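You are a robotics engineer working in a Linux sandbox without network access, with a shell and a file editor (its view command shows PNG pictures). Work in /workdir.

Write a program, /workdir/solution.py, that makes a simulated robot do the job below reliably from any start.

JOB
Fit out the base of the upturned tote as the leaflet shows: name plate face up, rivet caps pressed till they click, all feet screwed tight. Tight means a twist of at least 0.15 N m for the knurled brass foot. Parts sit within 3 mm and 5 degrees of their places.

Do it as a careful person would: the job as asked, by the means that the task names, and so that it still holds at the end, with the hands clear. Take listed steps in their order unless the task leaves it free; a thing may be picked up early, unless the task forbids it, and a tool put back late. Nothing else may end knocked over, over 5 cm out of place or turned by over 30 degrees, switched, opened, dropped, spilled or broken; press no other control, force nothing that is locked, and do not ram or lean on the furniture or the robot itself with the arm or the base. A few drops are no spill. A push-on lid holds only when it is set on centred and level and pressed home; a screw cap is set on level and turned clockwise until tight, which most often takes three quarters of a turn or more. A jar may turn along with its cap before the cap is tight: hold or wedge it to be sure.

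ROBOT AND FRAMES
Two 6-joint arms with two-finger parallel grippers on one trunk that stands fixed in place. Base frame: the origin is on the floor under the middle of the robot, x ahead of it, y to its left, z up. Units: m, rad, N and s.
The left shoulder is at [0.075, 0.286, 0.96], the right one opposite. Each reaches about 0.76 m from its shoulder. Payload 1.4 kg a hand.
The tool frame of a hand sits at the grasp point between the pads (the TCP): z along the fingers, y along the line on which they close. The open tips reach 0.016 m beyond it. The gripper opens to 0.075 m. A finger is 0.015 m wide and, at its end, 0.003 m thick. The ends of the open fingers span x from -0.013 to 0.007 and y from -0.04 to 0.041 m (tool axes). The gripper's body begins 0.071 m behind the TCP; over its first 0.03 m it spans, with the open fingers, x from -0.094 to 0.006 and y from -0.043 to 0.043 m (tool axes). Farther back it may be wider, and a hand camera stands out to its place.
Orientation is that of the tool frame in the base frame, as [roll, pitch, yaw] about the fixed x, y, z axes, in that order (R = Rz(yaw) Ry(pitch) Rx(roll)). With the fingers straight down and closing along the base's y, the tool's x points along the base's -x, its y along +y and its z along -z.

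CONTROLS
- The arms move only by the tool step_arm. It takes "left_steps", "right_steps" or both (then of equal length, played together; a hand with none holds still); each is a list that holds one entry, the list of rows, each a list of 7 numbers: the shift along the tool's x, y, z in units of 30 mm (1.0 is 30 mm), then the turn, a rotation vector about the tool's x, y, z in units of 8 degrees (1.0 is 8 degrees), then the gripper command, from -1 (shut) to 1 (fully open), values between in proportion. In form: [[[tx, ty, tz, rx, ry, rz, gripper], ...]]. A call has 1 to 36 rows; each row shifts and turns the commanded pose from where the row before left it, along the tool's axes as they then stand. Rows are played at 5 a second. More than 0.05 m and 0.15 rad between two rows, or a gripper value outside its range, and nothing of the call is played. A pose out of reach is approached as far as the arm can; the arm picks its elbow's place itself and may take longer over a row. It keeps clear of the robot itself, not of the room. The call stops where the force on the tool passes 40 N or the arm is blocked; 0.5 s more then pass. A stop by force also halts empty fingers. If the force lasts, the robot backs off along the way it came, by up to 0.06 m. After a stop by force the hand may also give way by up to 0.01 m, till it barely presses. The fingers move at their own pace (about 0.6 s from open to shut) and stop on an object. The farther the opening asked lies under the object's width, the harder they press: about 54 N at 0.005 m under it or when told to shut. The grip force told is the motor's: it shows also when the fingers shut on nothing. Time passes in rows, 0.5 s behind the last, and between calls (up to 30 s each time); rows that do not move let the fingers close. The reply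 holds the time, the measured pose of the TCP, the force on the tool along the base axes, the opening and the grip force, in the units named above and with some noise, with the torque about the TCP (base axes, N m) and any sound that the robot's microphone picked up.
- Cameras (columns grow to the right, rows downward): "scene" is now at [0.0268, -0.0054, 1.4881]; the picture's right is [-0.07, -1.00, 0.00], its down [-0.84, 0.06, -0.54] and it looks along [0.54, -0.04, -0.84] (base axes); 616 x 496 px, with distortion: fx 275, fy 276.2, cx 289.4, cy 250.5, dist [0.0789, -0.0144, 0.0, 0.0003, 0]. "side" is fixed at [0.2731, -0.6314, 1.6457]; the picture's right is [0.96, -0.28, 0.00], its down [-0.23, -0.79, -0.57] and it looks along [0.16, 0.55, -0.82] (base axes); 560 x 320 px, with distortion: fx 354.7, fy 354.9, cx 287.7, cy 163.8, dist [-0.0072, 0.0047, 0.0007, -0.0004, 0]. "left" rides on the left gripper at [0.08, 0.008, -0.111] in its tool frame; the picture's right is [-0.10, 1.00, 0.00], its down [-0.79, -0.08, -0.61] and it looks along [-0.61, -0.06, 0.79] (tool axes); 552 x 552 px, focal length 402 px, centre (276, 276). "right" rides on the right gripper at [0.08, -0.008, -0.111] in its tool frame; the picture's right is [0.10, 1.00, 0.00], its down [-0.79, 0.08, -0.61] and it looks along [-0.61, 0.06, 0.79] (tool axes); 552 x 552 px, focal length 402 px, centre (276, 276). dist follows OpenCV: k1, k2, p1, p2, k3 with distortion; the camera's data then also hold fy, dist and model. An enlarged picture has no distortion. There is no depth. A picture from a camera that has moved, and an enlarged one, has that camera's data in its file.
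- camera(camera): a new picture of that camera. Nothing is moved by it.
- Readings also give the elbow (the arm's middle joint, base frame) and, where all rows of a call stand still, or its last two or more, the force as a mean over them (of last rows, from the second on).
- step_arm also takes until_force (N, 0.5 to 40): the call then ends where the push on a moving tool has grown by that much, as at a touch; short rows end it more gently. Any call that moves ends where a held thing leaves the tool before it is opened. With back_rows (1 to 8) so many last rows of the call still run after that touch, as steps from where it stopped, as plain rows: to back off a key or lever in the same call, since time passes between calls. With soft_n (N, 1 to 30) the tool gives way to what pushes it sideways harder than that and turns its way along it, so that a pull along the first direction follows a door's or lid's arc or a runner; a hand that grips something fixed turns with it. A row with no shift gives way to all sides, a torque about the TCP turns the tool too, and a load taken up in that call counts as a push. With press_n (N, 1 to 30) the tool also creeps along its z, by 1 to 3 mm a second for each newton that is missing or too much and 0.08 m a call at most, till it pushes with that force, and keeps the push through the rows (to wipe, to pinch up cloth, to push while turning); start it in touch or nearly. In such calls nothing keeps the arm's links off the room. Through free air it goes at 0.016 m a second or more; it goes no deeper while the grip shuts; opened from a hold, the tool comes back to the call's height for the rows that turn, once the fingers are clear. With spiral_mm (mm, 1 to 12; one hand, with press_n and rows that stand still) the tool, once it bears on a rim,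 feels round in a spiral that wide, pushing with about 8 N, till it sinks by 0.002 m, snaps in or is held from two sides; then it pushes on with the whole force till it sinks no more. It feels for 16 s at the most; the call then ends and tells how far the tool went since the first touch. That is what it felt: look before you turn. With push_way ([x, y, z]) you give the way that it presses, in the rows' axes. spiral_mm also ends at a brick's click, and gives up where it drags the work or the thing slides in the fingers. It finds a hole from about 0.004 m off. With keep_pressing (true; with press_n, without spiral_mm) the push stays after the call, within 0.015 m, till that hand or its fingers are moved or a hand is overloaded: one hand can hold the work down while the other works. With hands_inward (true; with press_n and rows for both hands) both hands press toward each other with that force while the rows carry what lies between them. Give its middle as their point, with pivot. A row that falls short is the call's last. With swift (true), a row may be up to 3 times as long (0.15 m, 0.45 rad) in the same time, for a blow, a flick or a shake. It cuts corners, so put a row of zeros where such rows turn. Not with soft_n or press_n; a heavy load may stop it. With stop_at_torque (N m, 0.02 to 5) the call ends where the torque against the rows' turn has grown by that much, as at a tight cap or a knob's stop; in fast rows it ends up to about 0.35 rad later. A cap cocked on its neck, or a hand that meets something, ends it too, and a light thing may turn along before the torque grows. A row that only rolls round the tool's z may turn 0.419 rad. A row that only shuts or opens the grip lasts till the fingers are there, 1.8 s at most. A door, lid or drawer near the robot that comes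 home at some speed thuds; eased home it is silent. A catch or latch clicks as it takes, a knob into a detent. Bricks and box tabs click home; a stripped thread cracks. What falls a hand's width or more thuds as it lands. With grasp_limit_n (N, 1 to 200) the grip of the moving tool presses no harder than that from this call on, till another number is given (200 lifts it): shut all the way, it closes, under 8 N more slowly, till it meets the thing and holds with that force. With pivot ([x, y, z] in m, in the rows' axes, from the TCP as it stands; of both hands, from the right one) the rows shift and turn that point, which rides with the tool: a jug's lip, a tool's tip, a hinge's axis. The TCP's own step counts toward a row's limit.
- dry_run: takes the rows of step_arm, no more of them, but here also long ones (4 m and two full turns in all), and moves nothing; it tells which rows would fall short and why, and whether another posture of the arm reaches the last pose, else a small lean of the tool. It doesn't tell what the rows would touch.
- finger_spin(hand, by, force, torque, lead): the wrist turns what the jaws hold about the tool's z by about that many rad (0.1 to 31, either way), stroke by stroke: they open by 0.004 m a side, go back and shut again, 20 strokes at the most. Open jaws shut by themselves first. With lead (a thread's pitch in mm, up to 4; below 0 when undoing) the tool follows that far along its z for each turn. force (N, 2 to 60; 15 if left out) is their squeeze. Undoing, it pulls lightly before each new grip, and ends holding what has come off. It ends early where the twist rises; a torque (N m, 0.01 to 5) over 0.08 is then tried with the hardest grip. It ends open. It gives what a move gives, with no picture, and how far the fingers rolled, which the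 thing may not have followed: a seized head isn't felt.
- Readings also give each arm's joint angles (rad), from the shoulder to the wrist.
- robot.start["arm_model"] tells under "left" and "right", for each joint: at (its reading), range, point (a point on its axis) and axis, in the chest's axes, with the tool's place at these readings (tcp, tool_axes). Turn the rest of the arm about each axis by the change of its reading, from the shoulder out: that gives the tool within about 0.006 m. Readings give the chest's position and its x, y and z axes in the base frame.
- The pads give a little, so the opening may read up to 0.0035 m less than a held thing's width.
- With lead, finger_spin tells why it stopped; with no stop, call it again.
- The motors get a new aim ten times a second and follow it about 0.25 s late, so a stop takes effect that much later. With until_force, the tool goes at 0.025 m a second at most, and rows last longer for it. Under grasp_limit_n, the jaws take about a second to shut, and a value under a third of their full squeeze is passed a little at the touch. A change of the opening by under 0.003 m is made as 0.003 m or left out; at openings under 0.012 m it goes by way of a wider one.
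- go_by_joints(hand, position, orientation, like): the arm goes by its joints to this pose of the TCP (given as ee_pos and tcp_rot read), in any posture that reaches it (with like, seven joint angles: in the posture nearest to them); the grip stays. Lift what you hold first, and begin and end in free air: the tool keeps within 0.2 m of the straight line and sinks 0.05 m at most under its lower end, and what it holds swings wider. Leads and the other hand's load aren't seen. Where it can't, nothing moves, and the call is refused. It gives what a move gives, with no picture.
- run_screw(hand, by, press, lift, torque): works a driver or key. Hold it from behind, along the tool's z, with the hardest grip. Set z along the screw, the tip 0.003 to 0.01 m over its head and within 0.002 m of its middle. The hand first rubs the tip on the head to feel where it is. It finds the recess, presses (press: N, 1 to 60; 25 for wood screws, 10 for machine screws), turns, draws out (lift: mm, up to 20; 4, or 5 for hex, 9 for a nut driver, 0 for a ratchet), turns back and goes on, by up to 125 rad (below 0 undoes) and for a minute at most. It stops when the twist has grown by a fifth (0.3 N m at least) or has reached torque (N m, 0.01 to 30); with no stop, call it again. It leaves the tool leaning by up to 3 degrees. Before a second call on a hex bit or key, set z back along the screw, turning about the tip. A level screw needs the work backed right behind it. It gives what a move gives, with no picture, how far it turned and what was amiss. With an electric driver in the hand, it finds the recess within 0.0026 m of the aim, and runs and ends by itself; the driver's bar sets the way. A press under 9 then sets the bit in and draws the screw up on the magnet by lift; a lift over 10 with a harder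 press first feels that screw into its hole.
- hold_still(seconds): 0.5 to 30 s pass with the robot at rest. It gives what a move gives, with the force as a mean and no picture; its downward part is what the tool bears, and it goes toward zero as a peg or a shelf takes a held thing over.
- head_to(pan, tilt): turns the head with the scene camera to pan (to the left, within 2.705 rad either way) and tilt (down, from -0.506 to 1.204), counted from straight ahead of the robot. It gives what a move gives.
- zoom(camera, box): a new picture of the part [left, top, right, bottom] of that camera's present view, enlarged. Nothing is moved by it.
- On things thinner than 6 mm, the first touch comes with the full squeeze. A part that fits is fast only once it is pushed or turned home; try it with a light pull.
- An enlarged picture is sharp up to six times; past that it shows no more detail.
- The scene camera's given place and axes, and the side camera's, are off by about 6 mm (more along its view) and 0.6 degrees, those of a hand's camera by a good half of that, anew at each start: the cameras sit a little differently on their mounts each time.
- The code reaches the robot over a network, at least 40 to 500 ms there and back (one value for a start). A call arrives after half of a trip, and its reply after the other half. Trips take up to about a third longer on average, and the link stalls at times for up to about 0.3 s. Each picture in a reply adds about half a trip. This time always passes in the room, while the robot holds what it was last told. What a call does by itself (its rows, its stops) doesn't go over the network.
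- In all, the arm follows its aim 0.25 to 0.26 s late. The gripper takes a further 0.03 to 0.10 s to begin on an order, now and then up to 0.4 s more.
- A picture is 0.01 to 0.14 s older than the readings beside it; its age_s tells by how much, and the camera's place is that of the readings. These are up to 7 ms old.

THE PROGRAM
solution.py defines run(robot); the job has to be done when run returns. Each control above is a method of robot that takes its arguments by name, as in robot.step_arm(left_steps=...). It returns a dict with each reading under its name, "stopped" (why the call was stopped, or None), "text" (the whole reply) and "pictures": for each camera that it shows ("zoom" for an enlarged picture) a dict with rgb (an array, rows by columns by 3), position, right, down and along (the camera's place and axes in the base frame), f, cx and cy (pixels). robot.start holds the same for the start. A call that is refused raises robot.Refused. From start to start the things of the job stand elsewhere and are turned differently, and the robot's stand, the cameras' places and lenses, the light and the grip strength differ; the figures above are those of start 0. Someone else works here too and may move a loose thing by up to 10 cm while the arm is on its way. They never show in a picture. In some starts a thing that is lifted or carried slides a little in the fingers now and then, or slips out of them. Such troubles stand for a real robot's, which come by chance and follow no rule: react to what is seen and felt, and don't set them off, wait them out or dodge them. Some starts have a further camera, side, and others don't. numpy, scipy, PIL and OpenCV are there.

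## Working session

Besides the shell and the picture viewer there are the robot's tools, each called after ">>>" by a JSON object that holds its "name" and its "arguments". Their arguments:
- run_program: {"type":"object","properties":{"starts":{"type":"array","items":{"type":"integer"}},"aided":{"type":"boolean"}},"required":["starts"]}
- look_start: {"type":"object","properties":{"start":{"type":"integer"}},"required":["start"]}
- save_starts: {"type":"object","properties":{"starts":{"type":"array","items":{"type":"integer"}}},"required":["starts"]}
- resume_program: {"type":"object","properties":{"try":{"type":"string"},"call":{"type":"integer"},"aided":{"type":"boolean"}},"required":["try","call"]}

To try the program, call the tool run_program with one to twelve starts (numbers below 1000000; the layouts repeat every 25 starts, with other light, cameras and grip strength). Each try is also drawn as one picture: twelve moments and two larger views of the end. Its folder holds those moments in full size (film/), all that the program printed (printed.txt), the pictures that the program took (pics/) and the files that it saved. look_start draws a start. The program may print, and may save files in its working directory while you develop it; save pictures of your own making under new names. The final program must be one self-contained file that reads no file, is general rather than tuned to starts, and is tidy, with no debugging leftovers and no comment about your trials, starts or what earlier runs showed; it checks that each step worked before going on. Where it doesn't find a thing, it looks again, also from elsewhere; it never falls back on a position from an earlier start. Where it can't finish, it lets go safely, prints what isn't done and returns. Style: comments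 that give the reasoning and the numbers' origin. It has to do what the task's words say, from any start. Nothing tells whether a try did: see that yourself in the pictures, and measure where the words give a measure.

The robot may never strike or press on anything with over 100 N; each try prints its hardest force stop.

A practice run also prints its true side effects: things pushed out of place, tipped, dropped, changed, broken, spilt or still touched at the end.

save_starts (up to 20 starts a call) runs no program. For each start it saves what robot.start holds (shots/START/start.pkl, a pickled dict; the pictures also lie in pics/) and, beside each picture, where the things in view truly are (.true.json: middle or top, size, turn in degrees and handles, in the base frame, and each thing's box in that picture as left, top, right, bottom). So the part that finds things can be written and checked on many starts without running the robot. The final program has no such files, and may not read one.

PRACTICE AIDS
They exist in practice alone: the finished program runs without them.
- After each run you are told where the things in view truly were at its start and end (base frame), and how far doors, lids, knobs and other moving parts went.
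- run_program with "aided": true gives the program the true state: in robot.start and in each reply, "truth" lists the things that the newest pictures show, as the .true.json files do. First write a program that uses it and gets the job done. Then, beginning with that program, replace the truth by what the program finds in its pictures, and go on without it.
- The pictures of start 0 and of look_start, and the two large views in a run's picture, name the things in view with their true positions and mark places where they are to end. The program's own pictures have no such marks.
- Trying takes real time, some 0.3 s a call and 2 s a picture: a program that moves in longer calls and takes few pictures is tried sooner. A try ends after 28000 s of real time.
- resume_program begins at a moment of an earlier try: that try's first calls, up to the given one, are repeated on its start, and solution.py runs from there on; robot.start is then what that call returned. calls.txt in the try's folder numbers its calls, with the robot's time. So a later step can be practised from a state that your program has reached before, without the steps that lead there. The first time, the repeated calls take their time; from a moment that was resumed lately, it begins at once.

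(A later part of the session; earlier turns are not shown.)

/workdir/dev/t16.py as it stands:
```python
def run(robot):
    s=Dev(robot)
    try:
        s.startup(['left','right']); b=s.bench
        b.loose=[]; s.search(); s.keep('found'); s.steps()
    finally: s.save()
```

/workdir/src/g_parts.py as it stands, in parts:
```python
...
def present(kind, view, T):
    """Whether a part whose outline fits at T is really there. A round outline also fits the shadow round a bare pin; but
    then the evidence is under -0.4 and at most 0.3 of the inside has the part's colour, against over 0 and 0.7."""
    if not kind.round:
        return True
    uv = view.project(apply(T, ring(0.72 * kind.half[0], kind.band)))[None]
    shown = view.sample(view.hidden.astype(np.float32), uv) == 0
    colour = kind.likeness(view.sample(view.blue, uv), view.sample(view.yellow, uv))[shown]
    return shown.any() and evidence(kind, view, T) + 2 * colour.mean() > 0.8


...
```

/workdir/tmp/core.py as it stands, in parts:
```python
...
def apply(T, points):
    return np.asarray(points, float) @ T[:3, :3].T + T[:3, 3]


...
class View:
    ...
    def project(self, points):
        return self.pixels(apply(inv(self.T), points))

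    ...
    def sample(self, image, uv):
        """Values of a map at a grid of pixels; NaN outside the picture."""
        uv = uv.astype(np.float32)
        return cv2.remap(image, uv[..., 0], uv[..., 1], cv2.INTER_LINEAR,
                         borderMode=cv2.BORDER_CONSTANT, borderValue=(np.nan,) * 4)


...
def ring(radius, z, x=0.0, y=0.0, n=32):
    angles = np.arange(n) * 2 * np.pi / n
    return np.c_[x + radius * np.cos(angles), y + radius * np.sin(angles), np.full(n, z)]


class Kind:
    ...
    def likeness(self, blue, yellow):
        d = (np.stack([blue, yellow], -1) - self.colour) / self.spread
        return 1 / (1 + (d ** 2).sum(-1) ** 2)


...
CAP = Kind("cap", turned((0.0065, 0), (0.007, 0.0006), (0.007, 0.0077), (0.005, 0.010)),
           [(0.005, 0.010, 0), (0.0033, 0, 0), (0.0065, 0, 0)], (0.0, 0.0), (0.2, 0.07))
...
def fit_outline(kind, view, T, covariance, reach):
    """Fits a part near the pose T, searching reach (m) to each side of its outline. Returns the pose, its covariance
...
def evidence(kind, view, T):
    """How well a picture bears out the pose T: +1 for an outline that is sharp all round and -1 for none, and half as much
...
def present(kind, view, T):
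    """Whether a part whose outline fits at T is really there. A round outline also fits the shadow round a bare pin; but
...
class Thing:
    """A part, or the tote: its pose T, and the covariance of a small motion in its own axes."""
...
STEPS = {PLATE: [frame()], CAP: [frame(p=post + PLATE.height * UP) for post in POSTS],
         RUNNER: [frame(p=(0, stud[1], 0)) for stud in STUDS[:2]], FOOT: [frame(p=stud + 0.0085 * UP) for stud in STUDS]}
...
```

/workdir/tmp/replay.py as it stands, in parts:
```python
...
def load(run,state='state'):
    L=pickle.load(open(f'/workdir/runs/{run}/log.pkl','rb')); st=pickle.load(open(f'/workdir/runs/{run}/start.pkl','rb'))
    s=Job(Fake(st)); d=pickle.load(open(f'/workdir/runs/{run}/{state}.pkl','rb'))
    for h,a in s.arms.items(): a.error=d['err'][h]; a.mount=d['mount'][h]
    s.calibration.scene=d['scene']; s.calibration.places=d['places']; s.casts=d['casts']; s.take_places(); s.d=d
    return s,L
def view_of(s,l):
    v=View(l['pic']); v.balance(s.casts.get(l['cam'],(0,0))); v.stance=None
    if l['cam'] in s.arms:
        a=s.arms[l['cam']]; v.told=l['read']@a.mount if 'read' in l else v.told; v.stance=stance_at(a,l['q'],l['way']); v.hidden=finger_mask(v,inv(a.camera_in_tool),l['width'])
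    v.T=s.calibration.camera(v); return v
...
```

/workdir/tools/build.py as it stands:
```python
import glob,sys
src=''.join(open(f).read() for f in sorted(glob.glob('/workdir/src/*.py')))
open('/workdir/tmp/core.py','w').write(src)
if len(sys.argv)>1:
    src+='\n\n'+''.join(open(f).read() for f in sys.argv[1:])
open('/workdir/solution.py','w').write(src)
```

```bash
cd /workdir && cat src/i_hands.py src/i_survey.py
```

```text
# ---------------------------------------------------------------------------------------------------------------
# Moving and looking with one arm at a time
# ---------------------------------------------------------------------------------------------------------------
# Drawn back beside the trunk, out of the other arm's way and out of the scene camera's view of the bench.
PARKED = vec(-0.6, -0.25, 1.93, 1.46, 1.57, -0.6)
FINGERTIPS = [vec(0, 0, TIP_Z)]
STILL = np.eye(4)


class Hands(Rig):
    def __init__(self, robot):
        super().__init__(robot)
        self.bench = Bench()
        self.working = self.arms["left"]
        self.aim = None                 # the arm and tool pose last reached for
        self.held = None                # the part in the working hand, with its pose in the tool's frame when gripped
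        self.H = None                   # its pose there when last seen
        self.taken_from = None          # and where it lay before
        self.last_eye = None            # the arm and camera pose from which the tote was last seen

    def obstacles(self, arm, without=None, tote=True):
        other = next(a for a in self.arms.values() if a is not arm)
        balls = arm_hull(other, PARKED, JAW_OPEN)[:-4]
        low, high = (balls[:, :3] - balls[:, 3:]).min(0), (balls[:, :3] + balls[:, 3:]).max(0)
        return self.bench.boxes(without, tote) + [box(frame(p=(low + high) / 2), (high - low) / 2, low[2], high[2])]

    @staticmethod
    def angles(arm, P, seed):
        q = arm.solve(P, seed, margin=-0.12)
        if q is None:
            raise Trouble("a pose is out of reach")
        return q

    def go(self, arm, path):
        """Takes the tool through true poses, the first of which is where it is."""
        self.ease_off(arm)
        angles = [arm.q]
        for P in path:
            angles.append(self.angles(arm, P, angles[-1]))
        stopped = self.follow(arm, angles[1:])
        if stopped:
            raise Trouble(f"a move was stopped: {stopped}")

    def rise(self, arm, height=HOVER, step=0.01):
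        self.go(arm, line(arm.tool, shifted(arm.tool, height * UP), step))

    def travel(self, arm, q):
        for other in self.arms.values():
            if other is not arm and q is not PARKED:
                self.park(other)
        self.working = arm
        load = [balls_round(self.held.kind, self.H)] if self.held else []
        path = plan_route(arm, q, self.obstacles(arm), arm.width, load)
        if path is None:
            raise Trouble("there is no free way")
        stopped = self.follow(arm, path)
        if stopped:
            raise Trouble(f"the way was cut short: {stopped}")

    def park(self, arm):
        if np.abs(arm.q - PARKED).max() > 0.2:
            self.travel(arm, PARKED)

    def reach_for(self, arm, P):
        self.aim = arm, P
        q = arm.solve(P, margin=0.02)
        if q is None:
            raise Trouble("a pose is out of reach")
        self.travel(arm, q)
        self.settle(arm, P, 0.003, 0.004)

    def settle(self, arm, P, level=0.001, height=0.0015, points=FINGERTIPS):
        """Adds what is missing to the command until the points (tool's frame) lie as they do at P, within tolerances for
        sideways and for height. Moves scatter, so the later rounds do not chase all that is missing. A hand that has
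        fallen 12 mm behind, more than friction explains, is held up by something; adding more would push that away."""
        behind = np.zeros(3)
        for share in (1.0, 1.0, 0.7, 0.6, 0.6):
            now = arm.tool
            miss, turn = apply(P, points) - apply(now, points), rotvec(P[:3, :3] @ now[:3, :3].T)
            if np.linalg.norm(miss[:, :2], axis=1).max() < level and abs(miss[:, 2].mean()) < height and norm(turn) < 0.02:
                return
            if behind @ unit(miss.mean(0)) > 0.012:
                self.go(arm, line(now, shifted(now, -behind), 0.01))
                raise Trouble("the hand is held up")
            goal = frame(rot(share * turn) @ now[:3, :3], now[:3, 3] + share * (P - now)[:3, 3])
            self.go(arm, line(now, goal, 0.01))
            behind += (goal - arm.tool)[:3, 3]

    def jaws(self, arm, width, **options):
        self.play(arm, [STILL] * 3, [width] * 2, **options)

    def bear(self, arm, steps, point=(0, 0, 0), pull=(0, 0, 0), **options):
        """Plays steps (tool pose, downward force at a point of the tool). The soft joints would turn a plain push
        downward into a slide sideways, so each joint is told just what it will give under that force."""
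        path = [arm.q if arm.command is None else arm.command]
        for P, force in steps:
            q = self.angles(arm, P, arm.q)
            path.append(q + arm.give(q, apply(P, point), pull - force * UP))
        arm.command = path[-1]
        return self.follow(arm, path, 0.015, 0.1, **options)

    def ease_off(self, arm):
        if arm.command is not None:
            self.bear(arm, [(arm.tool, 0.0)])
            arm.command = None

    def look_at(self, arm, kind, T, margin):
        """A picture from the hand, enlarged round a part if that is small and wholly in view."""
        camera = arm.tool @ arm.camera_in_tool
        X = apply(inv(camera) @ T, (0, 0, kind.height / 2))
        focal, size = arm.lens
        uv, half = X[:2] / X[2] * focal + size / 2, max(size / 12, (kind.half[0] + margin) * focal / X[2])
        if not kind.round or np.abs(uv - size / 2).max() > size / 2 or half > size / 3:
            return self.look(arm.hand)
        uv = np.clip(uv, half, size - half)
        return self.look(arm.hand, [*(uv - half), *(uv + half)])

    @staticmethod
    def gripping(arm, kind):
        return -0.0045 < arm.width - 2 * kind.half[1] < 0.004

    def see_held(self, arm, view=None):
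        """Measures how the part lies in the hand. Each picture is weighed against how it was gripped, not against the
        pictures before, which all err alike. If it is not there, it has slid or swung round the pads."""
        part, kind = self.held, self.held.kind
        if not self.gripping(arm, kind):
            raise Trouble(f"the {kind.name} is not in the hand")
        view = view if view and not kind.round else self.look_at(arm, kind, arm.tool @ self.H, 0.010)
        tool = view.T @ inv(arm.camera_in_tool)
        T, covariance, share = fit_outline(kind, view, tool @ part.T, part.covariance, 0.002)
        if share < 0.8:
            loose = Thing(kind, part.T, 0.003, 0.003, 0.05, 0.05)
            pads = frame(p=(0, 0, TIP_Z - 0.002))
            fits = [fit_outline(kind, view, tool @ pads @ frame(rot([0, swing, 0])) @ inv(pads) @ self.H, loose.covariance, 0.006)
                    for swing in (0, 0.1, -0.1, 0.2, -0.2, 0.35, -0.35)]
            best = max(fits, key=lambda fit: fit[2])
            if best[2] > share + 0.1:
                T, covariance, share = best
                part.T, part.covariance = inv(tool) @ T, covariance
                part.loosen(0.0005, 0.0005, 0.02, 0.02)
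        if share < 0.5:
            raise Trouble(f"the {kind.name} cannot be made out in the hand")
        self.H = inv(tool) @ T
        self.note("held", round(share, 2), self.H[:3, 3], round(np.degrees(lean_in_hand(self.H)), 1))

    def see_tote(self, arm):
        """Measures the tote as the arm finds it from where it stands now: by its seam, then by each pin or fitted part.
        What was seen from close by before still counts; what is left of the arm's error grows with the way since."""
        view, tote = self.look(arm.hand), self.bench.tote
        way = 1.0 if not self.last_eye or self.last_eye[0] is not arm else norm(view.T[:3, 3] - self.last_eye[1][:3, 3])
        self.last_eye = arm, view.T
        if way > 0.05:
            tote = self.bench.tote = Thing(None, flat(*tote.T[:2, 3], TOTE_Z, heading(tote.T)), 0.002, 0.0008, 0.004, 0.012)
        else:
            tote.loosen(0.0004 + 0.015 * way, 0.0003 + 0.01 * way, 0.002, 0.002)
        bare = view.hidden.copy()
        if self.held:
            corners = view.project(apply(arm.tool @ self.H, self.held.kind.corners))
            cv2.fillConvexPoly(view.hidden, cv2.convexHull(corners.round().astype(np.int32)), 1)
        seam = SEAM.fit(view, inv(view.T) @ tote.T)
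        if seam:
            into_camera = adjoint(seam[0])
            information = into_camera.T @ seam[1] @ into_camera
            tote.covariance = np.linalg.inv(np.linalg.inv(tote.covariance) + information)
            tote.T = tote.T @ nudge(tote.covariance @ information @ unnudge(inv(tote.T) @ view.T @ seam[0]))
        marks = sorted(self.bench.landmarks(), key=lambda mark: norm((tote.T @ mark[1])[:3, 3] - view.T[:3, 3]))
        found = sum(tote.refine(view, 0.002 + 0.002 * (not seam and way > 0.05), 0.75, mark) for mark in marks)
        view.hidden = bare
        self.note('tote', seam and seam[2], int(found), np.sqrt(np.diag(tote.covariance)))
        if not seam and not found and way > 0.05:
            raise Trouble("the tote is not where it was")
        return view


# ---------------------------------------------------------------------------------------------------------------
# Finding the bench, and calibrating on it
# ---------------------------------------------------------------------------------------------------------------
def corners_of(T, half):
    return apply(T, [(x * half[0], y * half[1], 0) for x in (-1, 1) for y in (-1, 1)])


class Survey(Hands):
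    def enlarge(self, whole, points):
        """An enlarged picture from the scene camera round some points. Whole is its plain picture."""
        uv, size = whole.project(points), vec(*whole.light.shape[::-1])
        return self.look("scene", [*np.clip(uv.min(0), 0, size - 20), *np.clip(uv.max(0), 20, size)])

    def learn_cast(self, camera, view):
        """The mat's colour, against what it is without a cast."""
        grid = np.stack(np.meshgrid(np.arange(-0.33, 0.33, 0.01), np.arange(-0.12, 0.12, 0.01), [0.0]), -1)[:, :, 0]
        uv = view.project(apply(self.calibration.place(0), grid))
        blue, yellow, hidden = (view.sample(image.astype(np.float32), uv) for image in (view.blue, view.yellow, view.hidden))
        shown = hidden == 0
        if camera not in self.casts and shown.sum() > 100:
            mat = shown & (blue > np.percentile(blue[shown], 85) - 0.12)
            self.casts[camera] = np.median(blue[mat]) - 0.25, np.median(yellow[mat]) - 0.04
            view.balance(self.casts[camera])

    def take_places(self):
        self.bench.board, self.bench.tote = self.calibration.place(0), Thing(None, self.calibration.place(1))

    def overview(self, pan=-0.1, tilt=1.0):
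        for arm in self.arms.values():
            self.park(arm)
        self.call("head_to", pan=pan, tilt=tilt)
        return self.look("scene")

    @staticmethod
    def leather_patch(whole):
        """Roughly where the tote is. The patch takes in its upper band, and so is centred 11 mm under the face."""
        leather = np.clip((-whole.blue - 0.55) / 0.25, 0, 1)
        return shifted(next(patches(whole, leather, TOTE_Z - 0.011, TOTE_HALF + 0.003, 0.003))[1], 0.011 * UP)

    def find_bench(self):
        """Finds the mat and the tote with the scene camera: first as patches of colour, then by their edges."""
        calibration = self.calibration
        for pan, tilt in ((-0.1, 1.0), (0.1, 1.1), (-0.25, 0.9)):
            whole = self.overview(pan, tilt)
            blue = patches(whole, np.clip((whole.blue + 0.4) / 0.5, 0, 1), BOARD_Z, MAT_HALF, 0.004)
            mat = next(T for _, T in blue if T[0, 3] > 0.28)        # any nearer, it would lie on the robot's bluish deck
            calibration.places[0] = mat[0, 3], mat[1, 3], heading(mat)
            self.learn_cast("scene", whole)
            tote = self.leather_patch(whole)
            calibration.places[1] = tote[0, 3], tote[1, 3], heading(tote)
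            calibration.views = []
            calibration.measure(self.enlarge(whole, corners_of(mat, MAT_HALF + 0.03)), 0.02, 0)
            calibration.measure(self.enlarge(whole, corners_of(tote, TOTE_HALF + 0.03)), 0, 0.012)
            self.note("bench", [(fit[0], fit[3]) for view in calibration.views for fit in view.fits], calibration.places.copy())
            if all(view.fits and view.fits[0][3] >= 3 for view in calibration.views):
                calibration.update()
                return self.take_places()
        raise Trouble("the board or the tote cannot be found")

    def find_tote(self, whole):
        """Looks whether the tote is still in its place, and if not, where it is now."""
        before = self.bench.tote.T
        for T in (before, self.leather_patch(whole)):
            view = self.enlarge(whole, corners_of(T, TOTE_HALF + 0.03))
            seam = SEAM.fit(view, inv(view.T) @ T, 0.012)
            if seam and seam[2] >= 3:
                T = view.T @ seam[0]
                middle = view.on_level(view.project(T[:3, 3]), TOTE_Z)
                self.bench.tote = Thing(None, flat(*middle, heading(before) + wrap(heading(T) - heading(before), np.pi)))
                self.last_eye = None
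                return

    def stances(self):
        """(arm, joint angles, camera's pose) drawn from all over the arms' reach, to choose views from."""
        draw, stances = np.random.default_rng(0).uniform, []
        for arm in list(self.arms.values()) * 2500:
            radius, inward, z, yaw, lean = draw((0.16, -0.5, 0.80, -2.2, -0.45), (0.62, 1.1, 1.06, 2.2, 0.8))
            azimuth = -np.sign(arm.base[1]) * inward
            P = frame(attitude(azimuth + yaw, lean), (*(arm.base[:2] + radius * rot_z(azimuth)[:2, 0]), z))
            q = arm.solve(P, margin=0.12)
            if q is not None:
                stances.append((arm, q, P @ arm.camera_in_tool))
        return stances

    def in_sight(self, cameras, points):
        """For each pose of a hand's camera and each point: whether it shows, from no flatter than 30 degrees. The open
        fingers and their rail hide what lies under 0.17 of the focal length above the picture's middle, but for a gap."""
        rays = points - cameras[:, None, :3, 3]
        x, y, z = np.moveaxis(rays @ cameras[:, :3, :3], -1, 0)
        free = (np.abs(x) < 0.62 * z) & (y > -0.62 * z) & (y < np.where(np.abs(x) < 0.17 * z, 0.3, -0.17) * z)
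        steep = -rays[..., 2] > 0.5 * np.linalg.norm(rays, axis=-1)
        return free & steep & ~self.bench.behind_tote(cameras[:, :3, 3], points)

    def go_to_view(self, merits):
        """Takes the best stance that is clear of everything, and returns its arm and its place in the list."""
        for i in np.argsort(-merits)[:300]:
            arm, q, _ = self.stances[i]
            if np.isfinite(merits[i]) and gap(arm_hull(arm, q, JAW_OPEN), self.obstacles(arm)) > 0.025:
                if plan_route(arm, q, self.obstacles(arm), JAW_OPEN) is not None:
                    self.travel(arm, q)
                    self.jaws(arm, JAW_OPEN)
                    return arm, i
        return None, None

    def viewpoints(self, arm):
        """Stances well clear of everything, each with what its views of the mat and the seam would tell of the arm."""
        boxes, options = self.obstacles(arm), []
        for _, q, camera in [stance for stance in self.stances if stance[0] is arm][:900]:
            if q[2] < 0.7 or gap(arm_hull(arm, q, JAW_OPEN), boxes) < 0.05:
                continue
            eye, J, told = camera[:3, 3], Calibration.sensitivity(stance_at(arm, q), camera), []
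            for i, target in enumerate(Calibration.TARGETS):
                points = apply(self.calibration.place(i), target.points[:, 1:])
                X = apply(inv(camera), points)
                marks = np.c_[target.points[:, 0], X[:, :2] / X[:, 2:]][self.in_sight(camera[None], points)[0]]
                told.append(J.T @ target.information(marks, inv(camera) @ self.calibration.place(i), arm.lens[0]) @ J)
            rays = apply(camera @ inv(arm.camera_in_tool), [TIP_CORNER + (0, y, 0) for y in (-0.05, 0.05)]) - eye
            ground, face = (eye + rays * (z - eye[2]) / np.minimum(rays[:, 2:], -1e-3) for z in (TABLE_Z, TOTE_Z))
            on_leather = (np.abs(apply(inv(self.bench.tote.T), face)[:, :2]) < TOTE_HALF - 0.01).all(1)
            on_wood = [self.bench.inside_board(p) < -0.02 and 0.25 < p[0] < 0.7 and -0.6 < p[1] < 0.4 for p in ground]
            if (on_leather | on_wood & ~self.bench.behind_tote(eye[None], ground)[0]).all():
                told[1] += np.diag([0] * 10 + [1e7] * 3 + [0] * 3)      # the fingertips will show, to 0.3 mm
            options.append((q, told[0], told[0] + told[1]))
        return options

    def calibrate(self, arm):
        """Looks from eight stances or more, each time from the one that tells most. The first three go by the mat alone,
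        since the tote has a second seam 2 cm under the first, which an arm that is 5 degrees off would mistake for it."""
        calibration, options = self.calibration, self.viewpoints(arm)
        columns = calibration.COLUMNS[arm.hand]
        self.jaws(arm, JAW_OPEN)
        for k in range(14):
            doubt = calibration.covariance[columns, columns]
            gains = [np.linalg.slogdet(np.eye(16) + doubt @ option[1 if k < 3 else 2])[1] for option in options]
            try:
                self.travel(arm, options.pop(int(np.argmax(gains)))[0])
            except Trouble:
                continue
            self.call("hold_still", seconds=0.5)
            view = self.look(arm.hand)
            self.learn_cast(arm.hand, view)
            rays = fingertips(view, inv(arm.camera_in_tool), arm.width)
            if rays is not None:
                calibration.tips.append((arm, arm.width, rays))
            calibration.measure(view, *((0.025, 0) if k < 3 else (0.02, 0.01)))
            calibration.update()
            self.note("view", k, [(fit[0], fit[3]) for fit in view.fits], rays is not None, round(max(gains), 1))
            if k >= 7 and any(tip[0] is arm for tip in calibration.tips):
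                break
        for reach in (0.008, 0.004):
            for view in calibration.views:
                calibration.measure(view, reach * 1.5, reach)
            calibration.update()
        self.take_places()

    def clues(self, view):
        """(contrast, kind, pose) of the patches in a picture that have the colour and size of a missing part."""
        bench, clues = self.bench, []
        for kind in bench.missing():
            image = cv2.morphologyEx(kind.likeness(view.blue, view.yellow).astype(np.float32), cv2.MORPH_OPEN, np.ones((3, 3)))
            for floor in (BOARD_Z if kind.round else REST_Z, TOTE_Z):
                found = patches(view, image, floor + kind.height / 2, kind.half * (0.7 if kind.round else 0.95),
                                0.0015 if kind.round else 0.003)
                for contrast, T in itertools.islice(itertools.takewhile(lambda patch: patch[0] > 0.2, found), 30):
                    x, y, _ = apply(inv(bench.board), T[:3, 3])
                    over_tote = (np.abs(apply(inv(bench.tote.T), T[:3, 3])[:2]) < TOTE_HALF).all()
                    if (over_tote if floor == TOTE_Z else abs(x) < 0.5 and -0.215 < y < 0.24
                            and not bench.behind_tote(view.T[None, :3, 3], T[None, :3, 3]).any()):
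                        clues.append((contrast, kind, T))
        return clues

    def merits(self, kind, T):
        """How well each stance shows a part at T: wholly, from close by and at a slant. And the directions of sight."""
        cameras = np.array([camera for _, _, camera in self.stances])
        rays = T[:3, 3] - cameras[:, :3, 3]
        distance = np.linalg.norm(rays, axis=1)
        merits = (-5 * np.abs(distance - 0.15 - kind.half[0] / 2) - np.abs(rays[:, 2] / distance + 0.75)
                  - [0.1 * np.abs(q - arm.q).max() for arm, q, _ in self.stances])
        merits[~self.in_sight(cameras, corners_of(T, kind.half + 0.008)).all(1)] = -np.inf
        return merits, rays / distance[:, None]

    def inspect(self, kind, T):
        """Looks closely at a place where a part's middle may lie, from a second side if in doubt."""
        merits, sights = self.merits(kind, shifted(T, -kind.height / 2 * UP))
        best = (-1.0, None)
        for _ in range(2):
            arm, i = self.go_to_view(merits)
            if arm is None:
                break
            result = self.bench.recognise(kind, self.look_at(arm, kind, shifted(T, -kind.height / 2 * UP), 0.018), T)
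            self.note("inspect", kind.name, arm.hand, round(result[0], 2), result[1].T[:3, 3], round(np.degrees(result[1].tilt)))
            best = max(best, result, key=lambda result: result[0])
            if not 0.25 < best[0] < 0.85:
                break
            merits += np.minimum(np.linalg.norm(sights - sights[i], axis=1), 0.6)
        if best[0] > 0.6 and not self.bench.taken(best[1].middle):
            self.bench.loose.append(best[1])

    def search(self):
        """Looks for the missing parts: with the scene camera, then with the hands where the tote has hidden the most.
        The longer a part stays missing, the fainter the clues that are followed up."""
        bench, cameras = self.bench, np.array([camera for _, _, camera in self.stances])
        whole = self.overview()
        self.find_tote(whole)
        view = self.enlarge(whole, corners_of(bench.board, BOARD_HALF + 0.08))
        grid = apply(bench.board, list(itertools.product(np.arange(-0.46, 0.47, 0.02), np.arange(-0.2, 0.23, 0.02), [0.003])))
        unseen = np.array([1.0 if bench.inside_board(p) > -0.04 else 0.2 for p in grid])
        unseen *= np.where(bench.behind_tote(view.T[None, :3, 3], grid)[0], 1, 0.03)
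        clues, tried, shown = [], [], None
        for least in (0.42, 0.42, 0.42, 0.36, 0.36, 0.3, 0.3, 0.25, 0.25, 0.2):
            clues += self.clues(view)
            for contrast, kind, T in sorted(clues, key=lambda clue: -clue[0]):
                fresh = all(other is not kind or norm(T[:2, 3] - p) > 0.012 or contrast > was + 0.15 for was, other, p in tried)
                if contrast > least and kind in bench.missing() and fresh and not bench.taken(T[:3, 3]):
                    tried.append((contrast, kind, T[:2, 3]))
                    self.inspect(kind, T)
            if not bench.missing():
                return
            if shown is None:
                shown = np.vstack([self.in_sight(some, grid) & (np.linalg.norm(grid - some[:, None, :3, 3], axis=-1) < 0.42)
                                   for some in np.array_split(cameras, 20)])
            arm, i = self.go_to_view(shown @ unseen)
            if arm is None:
                return
            self.note("search", arm.hand, round(shown[i] @ unseen, 1), round(shown.any(0) @ unseen, 1))
            unseen *= np.where(shown[i], 0.1, 1)
            view = self.look(arm.hand)
```

```bash
cd /workdir && cat src/d_arm.py; cat tmp/replay.py; ls tmp/*.py | tr '\n' ' '; ls runs | tail -30 | tr '\n' ' '
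```

```text
# ---------------------------------------------------------------------------------------------------------------
# Arms: kinematics, and calibration against the bench
# ---------------------------------------------------------------------------------------------------------------
JOINTS = [0, 1, 3, 4, 5, 6]         # the third of the seven readings is a dummy


def adjoint(T):
    """Carries a small motion (shift, turn) from the frame of T into the frame that T is given in."""
    R, p = T[:3, :3], T[:3, 3]
    return np.block([[R, np.cross(p, R.T).T], [np.zeros((3, 3)), R]])


class Arm:
    """One arm. "Read" poses and angles are those of the motors; "true" ones have the calibrated error added.

    The error has 16 terms: six joint offsets, the sag per N m of the three pitch joints, the play of the first joint,
    and six for how the camera sits on the hand.
    """
    PRIOR = np.r_[np.zeros(6), rad([0.03, 0.2, 0.3, -0.12]), np.zeros(6)]
    SPREAD = np.r_[rad([1.0, 1.0, 2.5, 2.5, 2.5, 3.0]), rad([0.08, 0.3, 0.4, 0.04]), 0.004, 0.004, 0.008, rad([0.3] * 3)]
    STIFFNESS = vec(80, 80, 75, 11, 10, 10)     # N m/rad, from the force readings against the lag of each joint
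    FRICTION = vec(1.3, 7.3, 4.9, 3.2, 0.6, 2.5) / 1000     # rad by which each joint trails its command, from small steps

    def __init__(self, start, hand, view):
        model = start["arm_model"][hand]
        chest = frame(np.array(start["chest axes"], float).T, start["chest position"])
        self.hand = hand
        self.at = np.array(model["at"])[JOINTS]
        self.limits = np.array(model["range"])[JOINTS].T
        self.limits[0, 2] = 0.45        # the elbow is straight at 0.24, and near there it moves wildly for small steps
        self.points = apply(chest, np.array(model["point"])[JOINTS])
        self.axes = np.array([unit(chest[:3, :3] @ a) for a in np.array(model["axis"])[JOINTS]])
        self.tool_at = chest @ frame(Rotation.from_matrix(np.array(model["tool_axes"]).T).as_matrix(), model["tcp"])
        self.base = self.points[0]
        self.error = self.PRIOR.copy()
        self.way = 0.0                  # the way the first joint last turned, which takes up its play
        self.q = None
        self.command = None             # joint angles asked of it while it bears on something
        self.lead = np.zeros(6)         # what is added to the command to make up for the friction
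        self.setbacks = []              # tool poses at which something went wrong
        self.note(start)
        self.jaw = min(self.width, JAW_OPEN) if start[hand + "_grasp_force"] < 5 else 0.0
        self.mount = inv(self.read) @ view.told
        self.lens = view.f, len(view.rgb)

    def note(self, reply):
        q = np.array(reply[self.hand + "_joint angles"])[JOINTS]
        if self.q is not None:
            self.way = float(np.clip(self.way + (q[0] - self.q[0]) / abs(self.PRIOR[9]), -1, 1))
        self.q = q
        self.read = frame(Rotation.from_euler("xyz", reply[self.hand + "_tcp_rot"]).as_matrix(), reply[self.hand + "_ee_pos"])
        self.width = reply[self.hand + "_width"]
        self.squeeze = reply[self.hand + "_grasp_force"]
        self.force = np.array(reply.get(self.hand + "_mean force", reply[self.hand + "_wrist_force"]), float)
        self.torque = np.array(reply[self.hand + "_torque"], float)

    def chain(self, q):
        """The tool's pose, and a point and the axis of each joint."""
        R, p = np.eye(3), np.zeros(3)
        points, axes = np.empty((6, 3)), np.empty((6, 3))
        for i in range(6):
            points[i], axes[i] = R @ self.points[i] + p, R @ self.axes[i]
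            R = R @ rot(self.axes[i] * (q[i] - self.at[i]))
            p = points[i] - R @ self.points[i]
        return frame(R, p) @ self.tool_at, points, axes

    def error_map(self, q, way):
        """The matrix that turns the first ten error terms into errors of the joint angles."""
        tool, points, axes = self.chain(q)
        masses = [(1.2, (points[1] + points[2]) / 2), (1.0, (points[2] + points[3]) / 2),
                  (1.5, apply(tool, (-0.044, 0, -0.14)))]      # rough; the sag terms take up the scale
        B = np.eye(6, 10)
        for j in (1, 2, 3):
            moment = sum(m * (c - points[j]) for m, c in masses[j - 1:]) * 9.81
            B[j, 5 + j] = moment[0] * axes[j, 1] - moment[1] * axes[j, 0]
        B[0, 9] = way
        return B

    def true_angles(self, q, way=0.0):
        return q + self.error_map(q, way) @ self.error[:10]

    def true_pose(self, q, way=0.0):
        return self.chain(self.true_angles(q, way))[0]

    @property
    def correction(self):
        """Takes read poses near the present one to true poses."""
        return self.true_pose(self.q, self.way) @ inv(self.chain(self.q)[0])

    @property
    def tool(self):
        return self.correction @ self.read

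    @property
    def camera_in_tool(self):
        return self.mount @ nudge(self.error[10:])

    def give(self, q, point, force, torque=(0, 0, 0)):
        """How far the command must lie beyond the joint angles q for the hand to exert a force at a point."""
        _, points, axes = self.chain(self.true_angles(q))
        return (np.cross(axes, point - points) @ force + axes @ torque) / self.STIFFNESS

    def solve(self, T, seed=None, margin=0.04):
        """Read joint angles that put the tool truly at T, or None if they lie within margin of a joint's end."""
        if seed is None:
            azimuth = np.arctan2(*(T[:3, 3] - 0.2 * T[:3, 2] - self.base)[1::-1])
            seed = vec(azimuth * self.axes[0, 2], 0.6, 1.4, 1.0, np.pi / 2, 0.0)
            tool, _, axes = self.chain(seed)
            own_x = tool[:3, :3].T @ T[:3, 0]
            seed[5] = np.clip(np.arctan2(own_x[1], own_x[0]) * (axes[5] @ tool[:3, 2]), -2, 2)
        q = np.array(seed, float)
        low, high = self.limits[0] + margin, self.limits[1] - margin
        last = np.inf
        for i in range(30):
            if i < 8:
                offset = self.true_angles(q) - q
            tool, points, axes = self.chain(q + offset)
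            miss = np.r_[T[:3, 3] - tool[:3, 3], 0.3 * cv2.Rodrigues(T[:3, :3] @ tool[:3, :3].T)[0].ravel()]
            if norm(miss) < 3e-5:
                return q
            if i > 4 and norm(miss) > 0.93 * last:
                return None
            last = norm(miss)
            J = np.vstack([np.cross(axes, tool[:3, 3] - points).T, 0.3 * axes.T])
            step = np.linalg.solve(J.T @ J + 1e-6 * np.eye(6), J.T @ miss)
            q = np.clip(q + step * min(1.0, 0.5 / np.abs(step).max()), low, high)
        return None


def stance_at(arm, q, way=0.0):
    """What the error of a hand's camera depends on."""
    return arm, arm.error_map(q, way), q


class Calibration:
    """Fits both arms' errors, the scene camera's error and the places of the mat and the tote to all views of them and
    of the fingertips. Both are level rectangles of known size, so a view of either gives the camera's pose against it.

    The unknowns, in order: 16 for each arm, 6 for the scene camera, and x, y and yaw for the mat and for the tote.
    """
    TARGETS = (MAT, SEAM)
    SPREAD = np.r_[Arm.SPREAD, Arm.SPREAD, 0.005, 0.005, 0.012, rad([0.5] * 3), [0.05, 0.05, 0.2] * 2]
    COLUMNS = {"left": slice(0, 16), "right": slice(16, 32)}

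    def __init__(self, arms):
        self.arms = arms
        self.scene = np.zeros(6)
        self.places = np.zeros((2, 3))
        self.covariance = np.diag(self.SPREAD ** 2)
        self.views = []
        self.tips = []

    def place(self, i):
        x, y, yaw = self.places[i]
        return flat(x, y, self.TARGETS[i].z, yaw)

    def camera(self, view):
        """The true pose of a picture's camera."""
        if view.stance is None:
            return view.told @ nudge(self.scene)
        arm, B, q = view.stance
        return arm.chain(q + B @ arm.error[:10])[0] @ inv(arm.chain(q)[0]) @ view.told @ nudge(arm.error[10:])

    @staticmethod
    def sensitivity(stance, camera):
        """How a hand's camera moves, in its own axes, with each of the arm's error terms."""
        arm, B, q = stance
        _, points, axes = arm.chain(q + B @ arm.error[:10])
        return np.c_[adjoint(inv(camera)) @ np.vstack([np.cross(points, axes).T, axes.T]) @ B, np.eye(6)]

    def measure(self, view, *reaches):
        """Finds the mat and the seam in a picture, each within its reach of where it should be (0: not at all)."""
        view.T, view.fits = self.camera(view), []
        for i, reach in enumerate(reaches):
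            C = inv(view.T) @ self.place(i)
            fit = reach and self.TARGETS[i].fit(view, aim_at_mat(view, C) @ C if reach > 0.02 else C, reach)
            if fit:
                view.fits.append((i, *fit))
        if view not in self.views:
            self.views.append(view)

    def update(self):
        """Three Gauss-Newton rounds. A view that fits badly counts for little."""
        prior = np.r_[Arm.PRIOR, Arm.PRIOR, np.zeros(6), self.places.ravel()]
        z = np.r_[self.arms["left"].error, self.arms["right"].error, self.scene, self.places.ravel()]
        for slack in (400, 100, 25):
            rows, misses = [], []
            for view in self.views:
                view.T = self.camera(view)
                for i, C, information, _ in view.fits:
                    x, y, _ = self.places[i]
                    J = np.zeros((6, len(z)))
                    J[:, 38 + 3 * i:41 + 3 * i] = adjoint(inv(view.T)) @ np.array(
                        [[1, 0, 0, 0, 0, 0], [0, 1, 0, 0, 0, 0], [y, -x, 0, 0, 0, 1]], float).T
                    if view.stance is None:
                        J[:, 32:38] = -np.eye(6)
                    else:
                        J[:, self.COLUMNS[view.stance[0].hand]] = -self.sensitivity(view.stance, view.T)
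                    weight = np.linalg.cholesky(information).T
                    rows.append(weight @ J)
                    misses.append(weight @ unnudge(inv(view.T) @ self.place(i) @ inv(C)))
            for arm, width, rays in self.tips:
                for side, ray in zip((-1, 1), rays):
                    X = apply(inv(arm.camera_in_tool), TIP_CORNER * (1, side, 1) + (0, side * width / 2, 0))
                    across = np.c_[np.eye(2), -ray[:2]] / 0.00015
                    J = np.zeros((2, len(z)))
                    J[:, self.COLUMNS[arm.hand]][:, 10:] = across @ np.c_[-np.eye(3), np.cross(X, np.eye(3)).T]
                    rows.append(J)
                    misses.append(across @ X)
            self.misfits = [norm(miss) for miss in misses]
            trust = [1 / np.sqrt(1 + misfit ** 2 / slack) for misfit in self.misfits]
            J = np.vstack([np.diag(1 / self.SPREAD)] + [t * row for t, row in zip(trust, rows)])
            miss = np.concatenate([(z - prior) / self.SPREAD] + [t * miss for t, miss in zip(trust, misses)])
            self.covariance = np.linalg.inv(J.T @ J)
            z = z - self.covariance @ J.T @ miss
            for hand, columns in self.COLUMNS.items():
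                self.arms[hand].error = z[columns]
            self.scene, self.places = z[32:38], z[38:].reshape(2, 3)
import sys,pickle,time; sys.path.insert(0,'/workdir/tmp')
import core
from core import *
np.set_printoptions(precision=3,suppress=True,linewidth=200)
class Fake:
    def __init__(s,start): s.start=start
def load(run,state='state'):
    L=pickle.load(open(f'/workdir/runs/{run}/log.pkl','rb')); st=pickle.load(open(f'/workdir/runs/{run}/start.pkl','rb'))
    s=Job(Fake(st)); d=pickle.load(open(f'/workdir/runs/{run}/{state}.pkl','rb'))
    for h,a in s.arms.items(): a.error=d['err'][h]; a.mount=d['mount'][h]
    s.calibration.scene=d['scene']; s.calibration.places=d['places']; s.casts=d['casts']; s.take_places(); s.d=d
    return s,L
def view_of(s,l):
    v=View(l['pic']); v.balance(s.casts.get(l['cam'],(0,0))); v.stance=None
    if l['cam'] in s.arms:
        a=s.arms[l['cam']]; v.told=l['read']@a.mount if 'read' in l else v.told; v.stance=stance_at(a,l['q'],l['way']); v.hidden=finger_mask(v,inv(a.camera_in_tool),l['width'])
    v.T=s.calibration.camera(v); return v
def restore(s):
    d=s.d; b=s.bench; K={k.name:k for k in (FOOT,CAP,PLATE,RUNNER)}
    def thing(n,T,cov): t=Thing(K.get(n),T); t.covariance=cov; return t
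    b.board=d['board']; b.tote=thing(None,*d['tote']); b.loose=[thing(*p) for p in d['loose']]; b.fitted=[(K[n],T) for n,T in d['fitted']]
    s.held=d['held'] and thing(*d['held']); s.H=d['H']; return b
tmp/ba.py tmp/cal.py tmp/cal2.py tmp/cal3.py tmp/cal4.py tmp/cg1.py tmp/cg2.py tmp/chk.py tmp/chk2.py tmp/chk3.py tmp/chk4.py tmp/chk5.py tmp/chk6.py tmp/col.py tmp/core.py tmp/dabs.py tmp/dabs2.py tmp/db1.py tmp/db2.py tmp/find1.py tmp/find2.py tmp/fit1.py tmp/fr1.py tmp/fr2.py tmp/fr3.py tmp/fr4.py tmp/hand.py tmp/ins1.py tmp/ins2.py tmp/ins3.py tmp/l1.py tmp/lay.py tmp/mat.py tmp/mat2.py tmp/mkset.py tmp/n1.py tmp/n2.py tmp/offl.py tmp/pk.py tmp/pl1.py tmp/pl2.py tmp/pli.py tmp/plot.py tmp/pres1.py tmp/q.py tmp/qz.py tmp/r1.py tmp/rec1.py tmp/replay.py tmp/rg1.py tmp/rs1.py tmp/rs2.py tmp/rs3.py tmp/rt1.py tmp/shape.py tmp/sim1.py tmp/st1.py tmp/study.py tmp/study2.py tmp/study3.py tmp/ta1.py tmp/v1.py tmp/v2.py tmp/vis0.py tmp/ws.py tmp/ws2.py 028_start4 028_start5 028_start9 029_start0 029_start10 029_start4 029_start9 030_start0 030_start1 030_start7 031_start1 032_start6 032_start7 033_start6 033_start7 034_start7 035_start7 036_start6 036_start7 037_start6 037_start7 038_start6 038_start7 039_start10 039_start4 040_start10 041_start10 042_start0 042_start9 043_start0 
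```

```bash
cd /workdir && grep -l "present" tmp/*.py; cat tmp/l1.py; grep -h -E "^[0-9]+ seated" runs/042_start9/printed.txt | head -20
```

```text
tmp/core.py
import sys; sys.path.insert(0,'/workdir/tmp')
from replay import *
run=sys.argv[1]; L=pickle.load(open(f'/workdir/runs/{run}/log.pkl','rb')); ims=[]
for n in map(int,sys.argv[3:]):
    l=min(L,key=lambda l:abs(l['n']-n)); im=cv2.resize(np.asarray(l['pic']['rgb'])[...,::-1],(552,552)); cv2.putText(im,str(l['n']),(5,25),0,.8,(0,255,255),2); ims.append(im)
    print(l['n'],l['cam'],l['width'],[(t['name'][-10:],t['centre'],t['yaw'],t['tilt']) for t in l['truth'] if sys.argv[2] in t['name']])
while len(ims)%3: ims.append(ims[0]*0)
cv2.imwrite('/workdir/tmp/o.png',np.vstack([np.hstack(ims[i:i+3]) for i in range(0,len(ims),3)]))
224 seated plate True [1.1, -0.0, 2.2] 0.2
255 seated cap True [-31.7, -0.3, 6.3] 1.0
268 seated cap True [-31.3, -0.2, 2.4] 0.7
355 seated cap False [31.0, -0.4, 5.1] 0.8
518 seated cap False [31.0, -0.4, 5.0] 0.8
650 seated cap False [31.1, -0.3, -3.7] 0.7
698 seated cap False [31.2, -0.1, -1.4] 0.1
720 seated cap False [30.9, -0.5, -4.5] 0.3
757 seated cap False [31.1, -0.1, -2.3] 0.9
896 seated cap True [31.5, 0.2, 4.0] 0.9
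907 seated cap True [31.1, 0.1, 4.1] 0.2
938 seated runner True [0.4, 37.6, -1.3] 1.2
973 seated runner True [0.2, -37.8, -1.5] 0.3
1011 seated foot True [-86.1, 37.4, 9.9] 0.6
1014 seated foot True [-85.8, 37.4, 8.6] 0.6
1022 seated foot True [-85.8, 37.0, 7.2] 1.1
1032 seated foot True [-85.9, 36.9, 6.7] 0.8
1040 seated foot True [-86.0, 36.9, 6.2] 0.6
1049 seated foot True [-85.9, 36.7, 5.9] 0.9
1061 seated foot True [-86.0, 36.7, 5.5] 0.8
```

```bash
cd /workdir && cat tmp/pres1.py; grep -h -E "^[0-9]+ seated" runs/0{36,39,42}_start*/printed.txt | awk '{print $3,$4}' | sort | uniq -c
```

```text
import sys; sys.path.insert(0,'tmp')
from replay import *
rows=[]
for run in sys.argv[1:]:
    s,L=load(run)
    for i,l in enumerate(L[:-1]):
        if l['cam']=='scene' or l['box'] is not None or l['H'] is not None or L[i+1]['tote'] is None or l['n']<110: continue
        T=L[i+1]['tote']; bag=[t for t in l['truth'] if 'bag' in t['name']]
        if not bag: continue
        v=view_of(s,l); B=flat(*bag[0]['centre'][:2],TOTE_Z,heading(T)+wrap(rad(bag[0]['yaw'])-heading(T),np.pi))
        for kind,pin in ((CAP,POST),(FOOT,STUD)):
            for seat in STEPS[kind]:
                p=(T@seat)[:3,3]; uv=v.project(p+0.008*UP); d=norm(p-v.T[:3,3])
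                if d>0.24 or np.abs(uv-276).max()>240 or v.hidden[int(uv[1]),int(uv[0])]: continue
                on=any(kind.name in t['name'] and norm((apply(inv(B),t['centre'])-seat[:3,3])[:2])<0.005 and t['centre'][2]>0.87 for t in l['truth'])
                if np.random.rand()>(0.25 if on else 0.5): continue
                part=Thing(kind,T@seat,0.0005,0.003,0.03,0); TT,_,share=fit_outline(kind,v,part.T,part.covariance,0.004)
                ev=evidence(kind,v,TT)
                P=Thing(pin,T@frame(p=seat[:3,3]*(1,1,0)),0.0007,0.001,0.005,0); _,_,ps=fit_outline(pin,v,P.T,P.covariance,0.002)
                pts=apply(TT,np.vstack([ring(kind.half[0]*0.72,kind.band)])); u=v.project(pts)[None]
                ok=v.sample(v.hidden.astype(np.float32),u)==0
                bl,ye=v.sample(v.blue,u)[ok],v.sample(v.yellow,u)[ok]
                rows.append((kind.name,on,share,ev,ps,np.median(bl),np.median(ye),kind.likeness(bl,ye).mean(),d,run,l['n']))
pickle.dump(rows,open('tmp/pres.pkl','wb'))
for k in ('cap','foot'):
    for on in (True,False):
        A=np.array([r[2:9] for r in rows if r[0]==k and r[1]==on],float)
        print(k,on,len(A)); print(np.nanpercentile(A,(0,3,10,50,90,97,100),axis=0).T.round(2))
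      8 cap False
     24 cap True
      3 foot False
    256 foot True
      1 plate False
      6 plate True
      1 runner False
     10 runner True
```

```bash
cd /workdir && time python3 tmp/pres1.py 036_start6 036_start7 039_start4 039_start10 042_start9 042_start0 && python3 - <<'E'
import pickle,numpy as np
rows=pickle.load(open('/workdir/tmp/pres.pkl','rb'))
for k in ('cap','foot'):
  for on in (True,False):
    A=np.array([(r[2],r[3]+2*r[7]) for r in rows if r[0]==k and r[1]==on],float); A=A[A[:,0]>=0.6]
    print(k,on,len(A),np.nanpercentile(A[:,1],(0,3,10,50,90,97,100)).round(2))
for r in rows:
    sc=r[3]+2*r[7]
    if r[2]>=0.6 and (sc>0.5)!=r[1] or r[1] and sc<1 : print(r[0],r[1],np.round(r[2:9],2),r[9:])
E
```

```text
cap True 67
[[ 0.71  0.74  0.8   0.89  0.99  1.    1.  ]
 [-0.44 -0.15 -0.04  0.67  1.05  1.11  1.5 ]
 [ 0.12  0.14  0.23  0.61  0.84  0.94  0.99]
 [-0.09 -0.09 -0.05  0.01  0.05  0.05  0.05]
 [-0.03 -0.02 -0.02 -0.01 -0.    0.    0.  ]
 [ 0.63  0.69  0.74  0.92  0.97  0.98  0.98]
 [ 0.12  0.12  0.14  0.17  0.22  0.23  0.23]]
cap False 18
[[ 0.    0.06  0.15  0.44  0.62  0.71  0.74]
 [-1.29 -1.25 -1.17 -0.97 -0.75 -0.64 -0.59]
 [ 0.    0.11  0.44  0.67  0.77  0.89  0.99]
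 [-0.91 -0.91 -0.91 -0.82 -0.72 -0.61 -0.51]
 [-0.01 -0.01 -0.    0.16  0.17  0.18  0.18]
 [ 0.    0.    0.    0.    0.01  0.01  0.01]
 [ 0.14  0.14  0.14  0.17  0.19  0.2   0.2 ]]
foot True 87
[[ 0.77  0.85  0.88  0.94  0.99  1.    1.  ]
 [ 0.01  0.13  0.25  0.59  0.8   0.85  0.93]
 [ 0.28  0.5   0.63  0.74  0.86  0.91  0.96]
 [-0.94 -0.93 -0.92 -0.87 -0.82 -0.82 -0.8 ]
 [ 0.15  0.15  0.15  0.16  0.17  0.17  0.17]
 [ 0.95  0.97  0.97  0.98  0.99  0.99  1.  ]
 [ 0.13  0.13  0.14  0.15  0.17  0.18  0.22]]
foot False 92
[[ 0.    0.    0.18  0.52  0.71  0.79  0.81]
 [-0.99 -0.97 -0.88 -0.68 -0.42 -0.34 -0.32]
 [ 0.    0.52  0.68  0.94  1.    1.    1.  ]
 [-0.78 -0.76 -0.73 -0.45  0.26  0.26  0.27]
 [-0.12 -0.11 -0.11 -0.01  0.05  0.06  0.06]
 [ 0.03  0.05  0.08  0.17  0.29  0.32  0.36]
 [ 0.11  0.12  0.13  0.17  0.2   0.22  0.23]]
cap True 67 [0.86 1.65 1.85 2.38 2.84 2.91 3.34]
cap False 2 [-1.15 -1.15 -1.15 -1.13 -1.12 -1.12 -1.12]
foot True 87 [1.95 2.06 2.18 2.57 2.77 2.82 2.91]
foot False 31 [-0.69 -0.69 -0.6  -0.42 -0.19 -0.12  0.04]
cap True [ 0.81 -0.44  0.51 -0.08 -0.01  0.65  0.19] ('036_start7', 485)
real	0m12.806s
user	0m10.622s
sys	0m1.895s
```

```bash
cd /workdir && cat > tmp/pres2.py <<'E'
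import sys; sys.path.insert(0,'tmp')
from replay import *
s,L=load('042_start9')
for n in (354,355,517,518,650,698,720,757,896,907,255,268):
    l=min(L,key=lambda l:abs(l['n']-n)); i=[k for k,x in enumerate(L) if x is l][0]; v=view_of(s,l); T=L[i+1]['tote']
    seat=STEPS[CAP][0 if n>300 else 1]
    part=Thing(CAP,T@seat,0.0005,0.003,0.03,0); TT,_,share=fit_outline(CAP,v,part.T,part.covariance,0.004)
    uv = v.project(apply(TT, ring(0.72 * CAP.half[0], CAP.band)))[None]
    col=CAP.likeness(v.sample(v.blue, uv), v.sample(v.yellow, uv)).mean()
    print(n,l['n'],l['box'] is not None,round(share,2),round(evidence(CAP,v,TT),2),round(col,2),present(CAP,v,TT))
E
python3 tmp/pres2.py
```

```text
354 354 False 0.6 -0.83 0.0 False
355 355 True 0.9 -0.16 0.0 False
517 517 False 0.47 -1.16 0.0 False
518 518 True 0.85 -0.45 0.0 False
650 650 True 0.79 -0.41 0.0 False
698 698 True 0.82 -0.67 0.0 False
720 720 True 0.79 -0.5 0.0 False
757 757 True 0.88 -0.6 0.0 False
896 896 False 0.85 0.51 0.82 True
907 907 False 0.88 -0.09 0.61 True
255 255 False 0.88 0.27 0.7 True
268 268 False 0.79 0.42 0.7 True
```

```bash
cd /workdir && python3 - <<'E'
p='src/g_parts.py'; s=open(p).read()
s=s.replace('''but
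    then the evidence is under -0.4 and at most 0.3 of the inside has the part's colour, against over 0 and 0.7."""''','''but
    then the evidence is below zero and at most a third of the inside has the part's colour, against two thirds or more."""''')
s=s.replace("2 * colour.mean() > 0.8","2 * colour.mean() > 0.6")
open(p,'w').write(s)
E
python3 tools/build.py dev/common.py dev/t16.py
```

```text
(no output)
```

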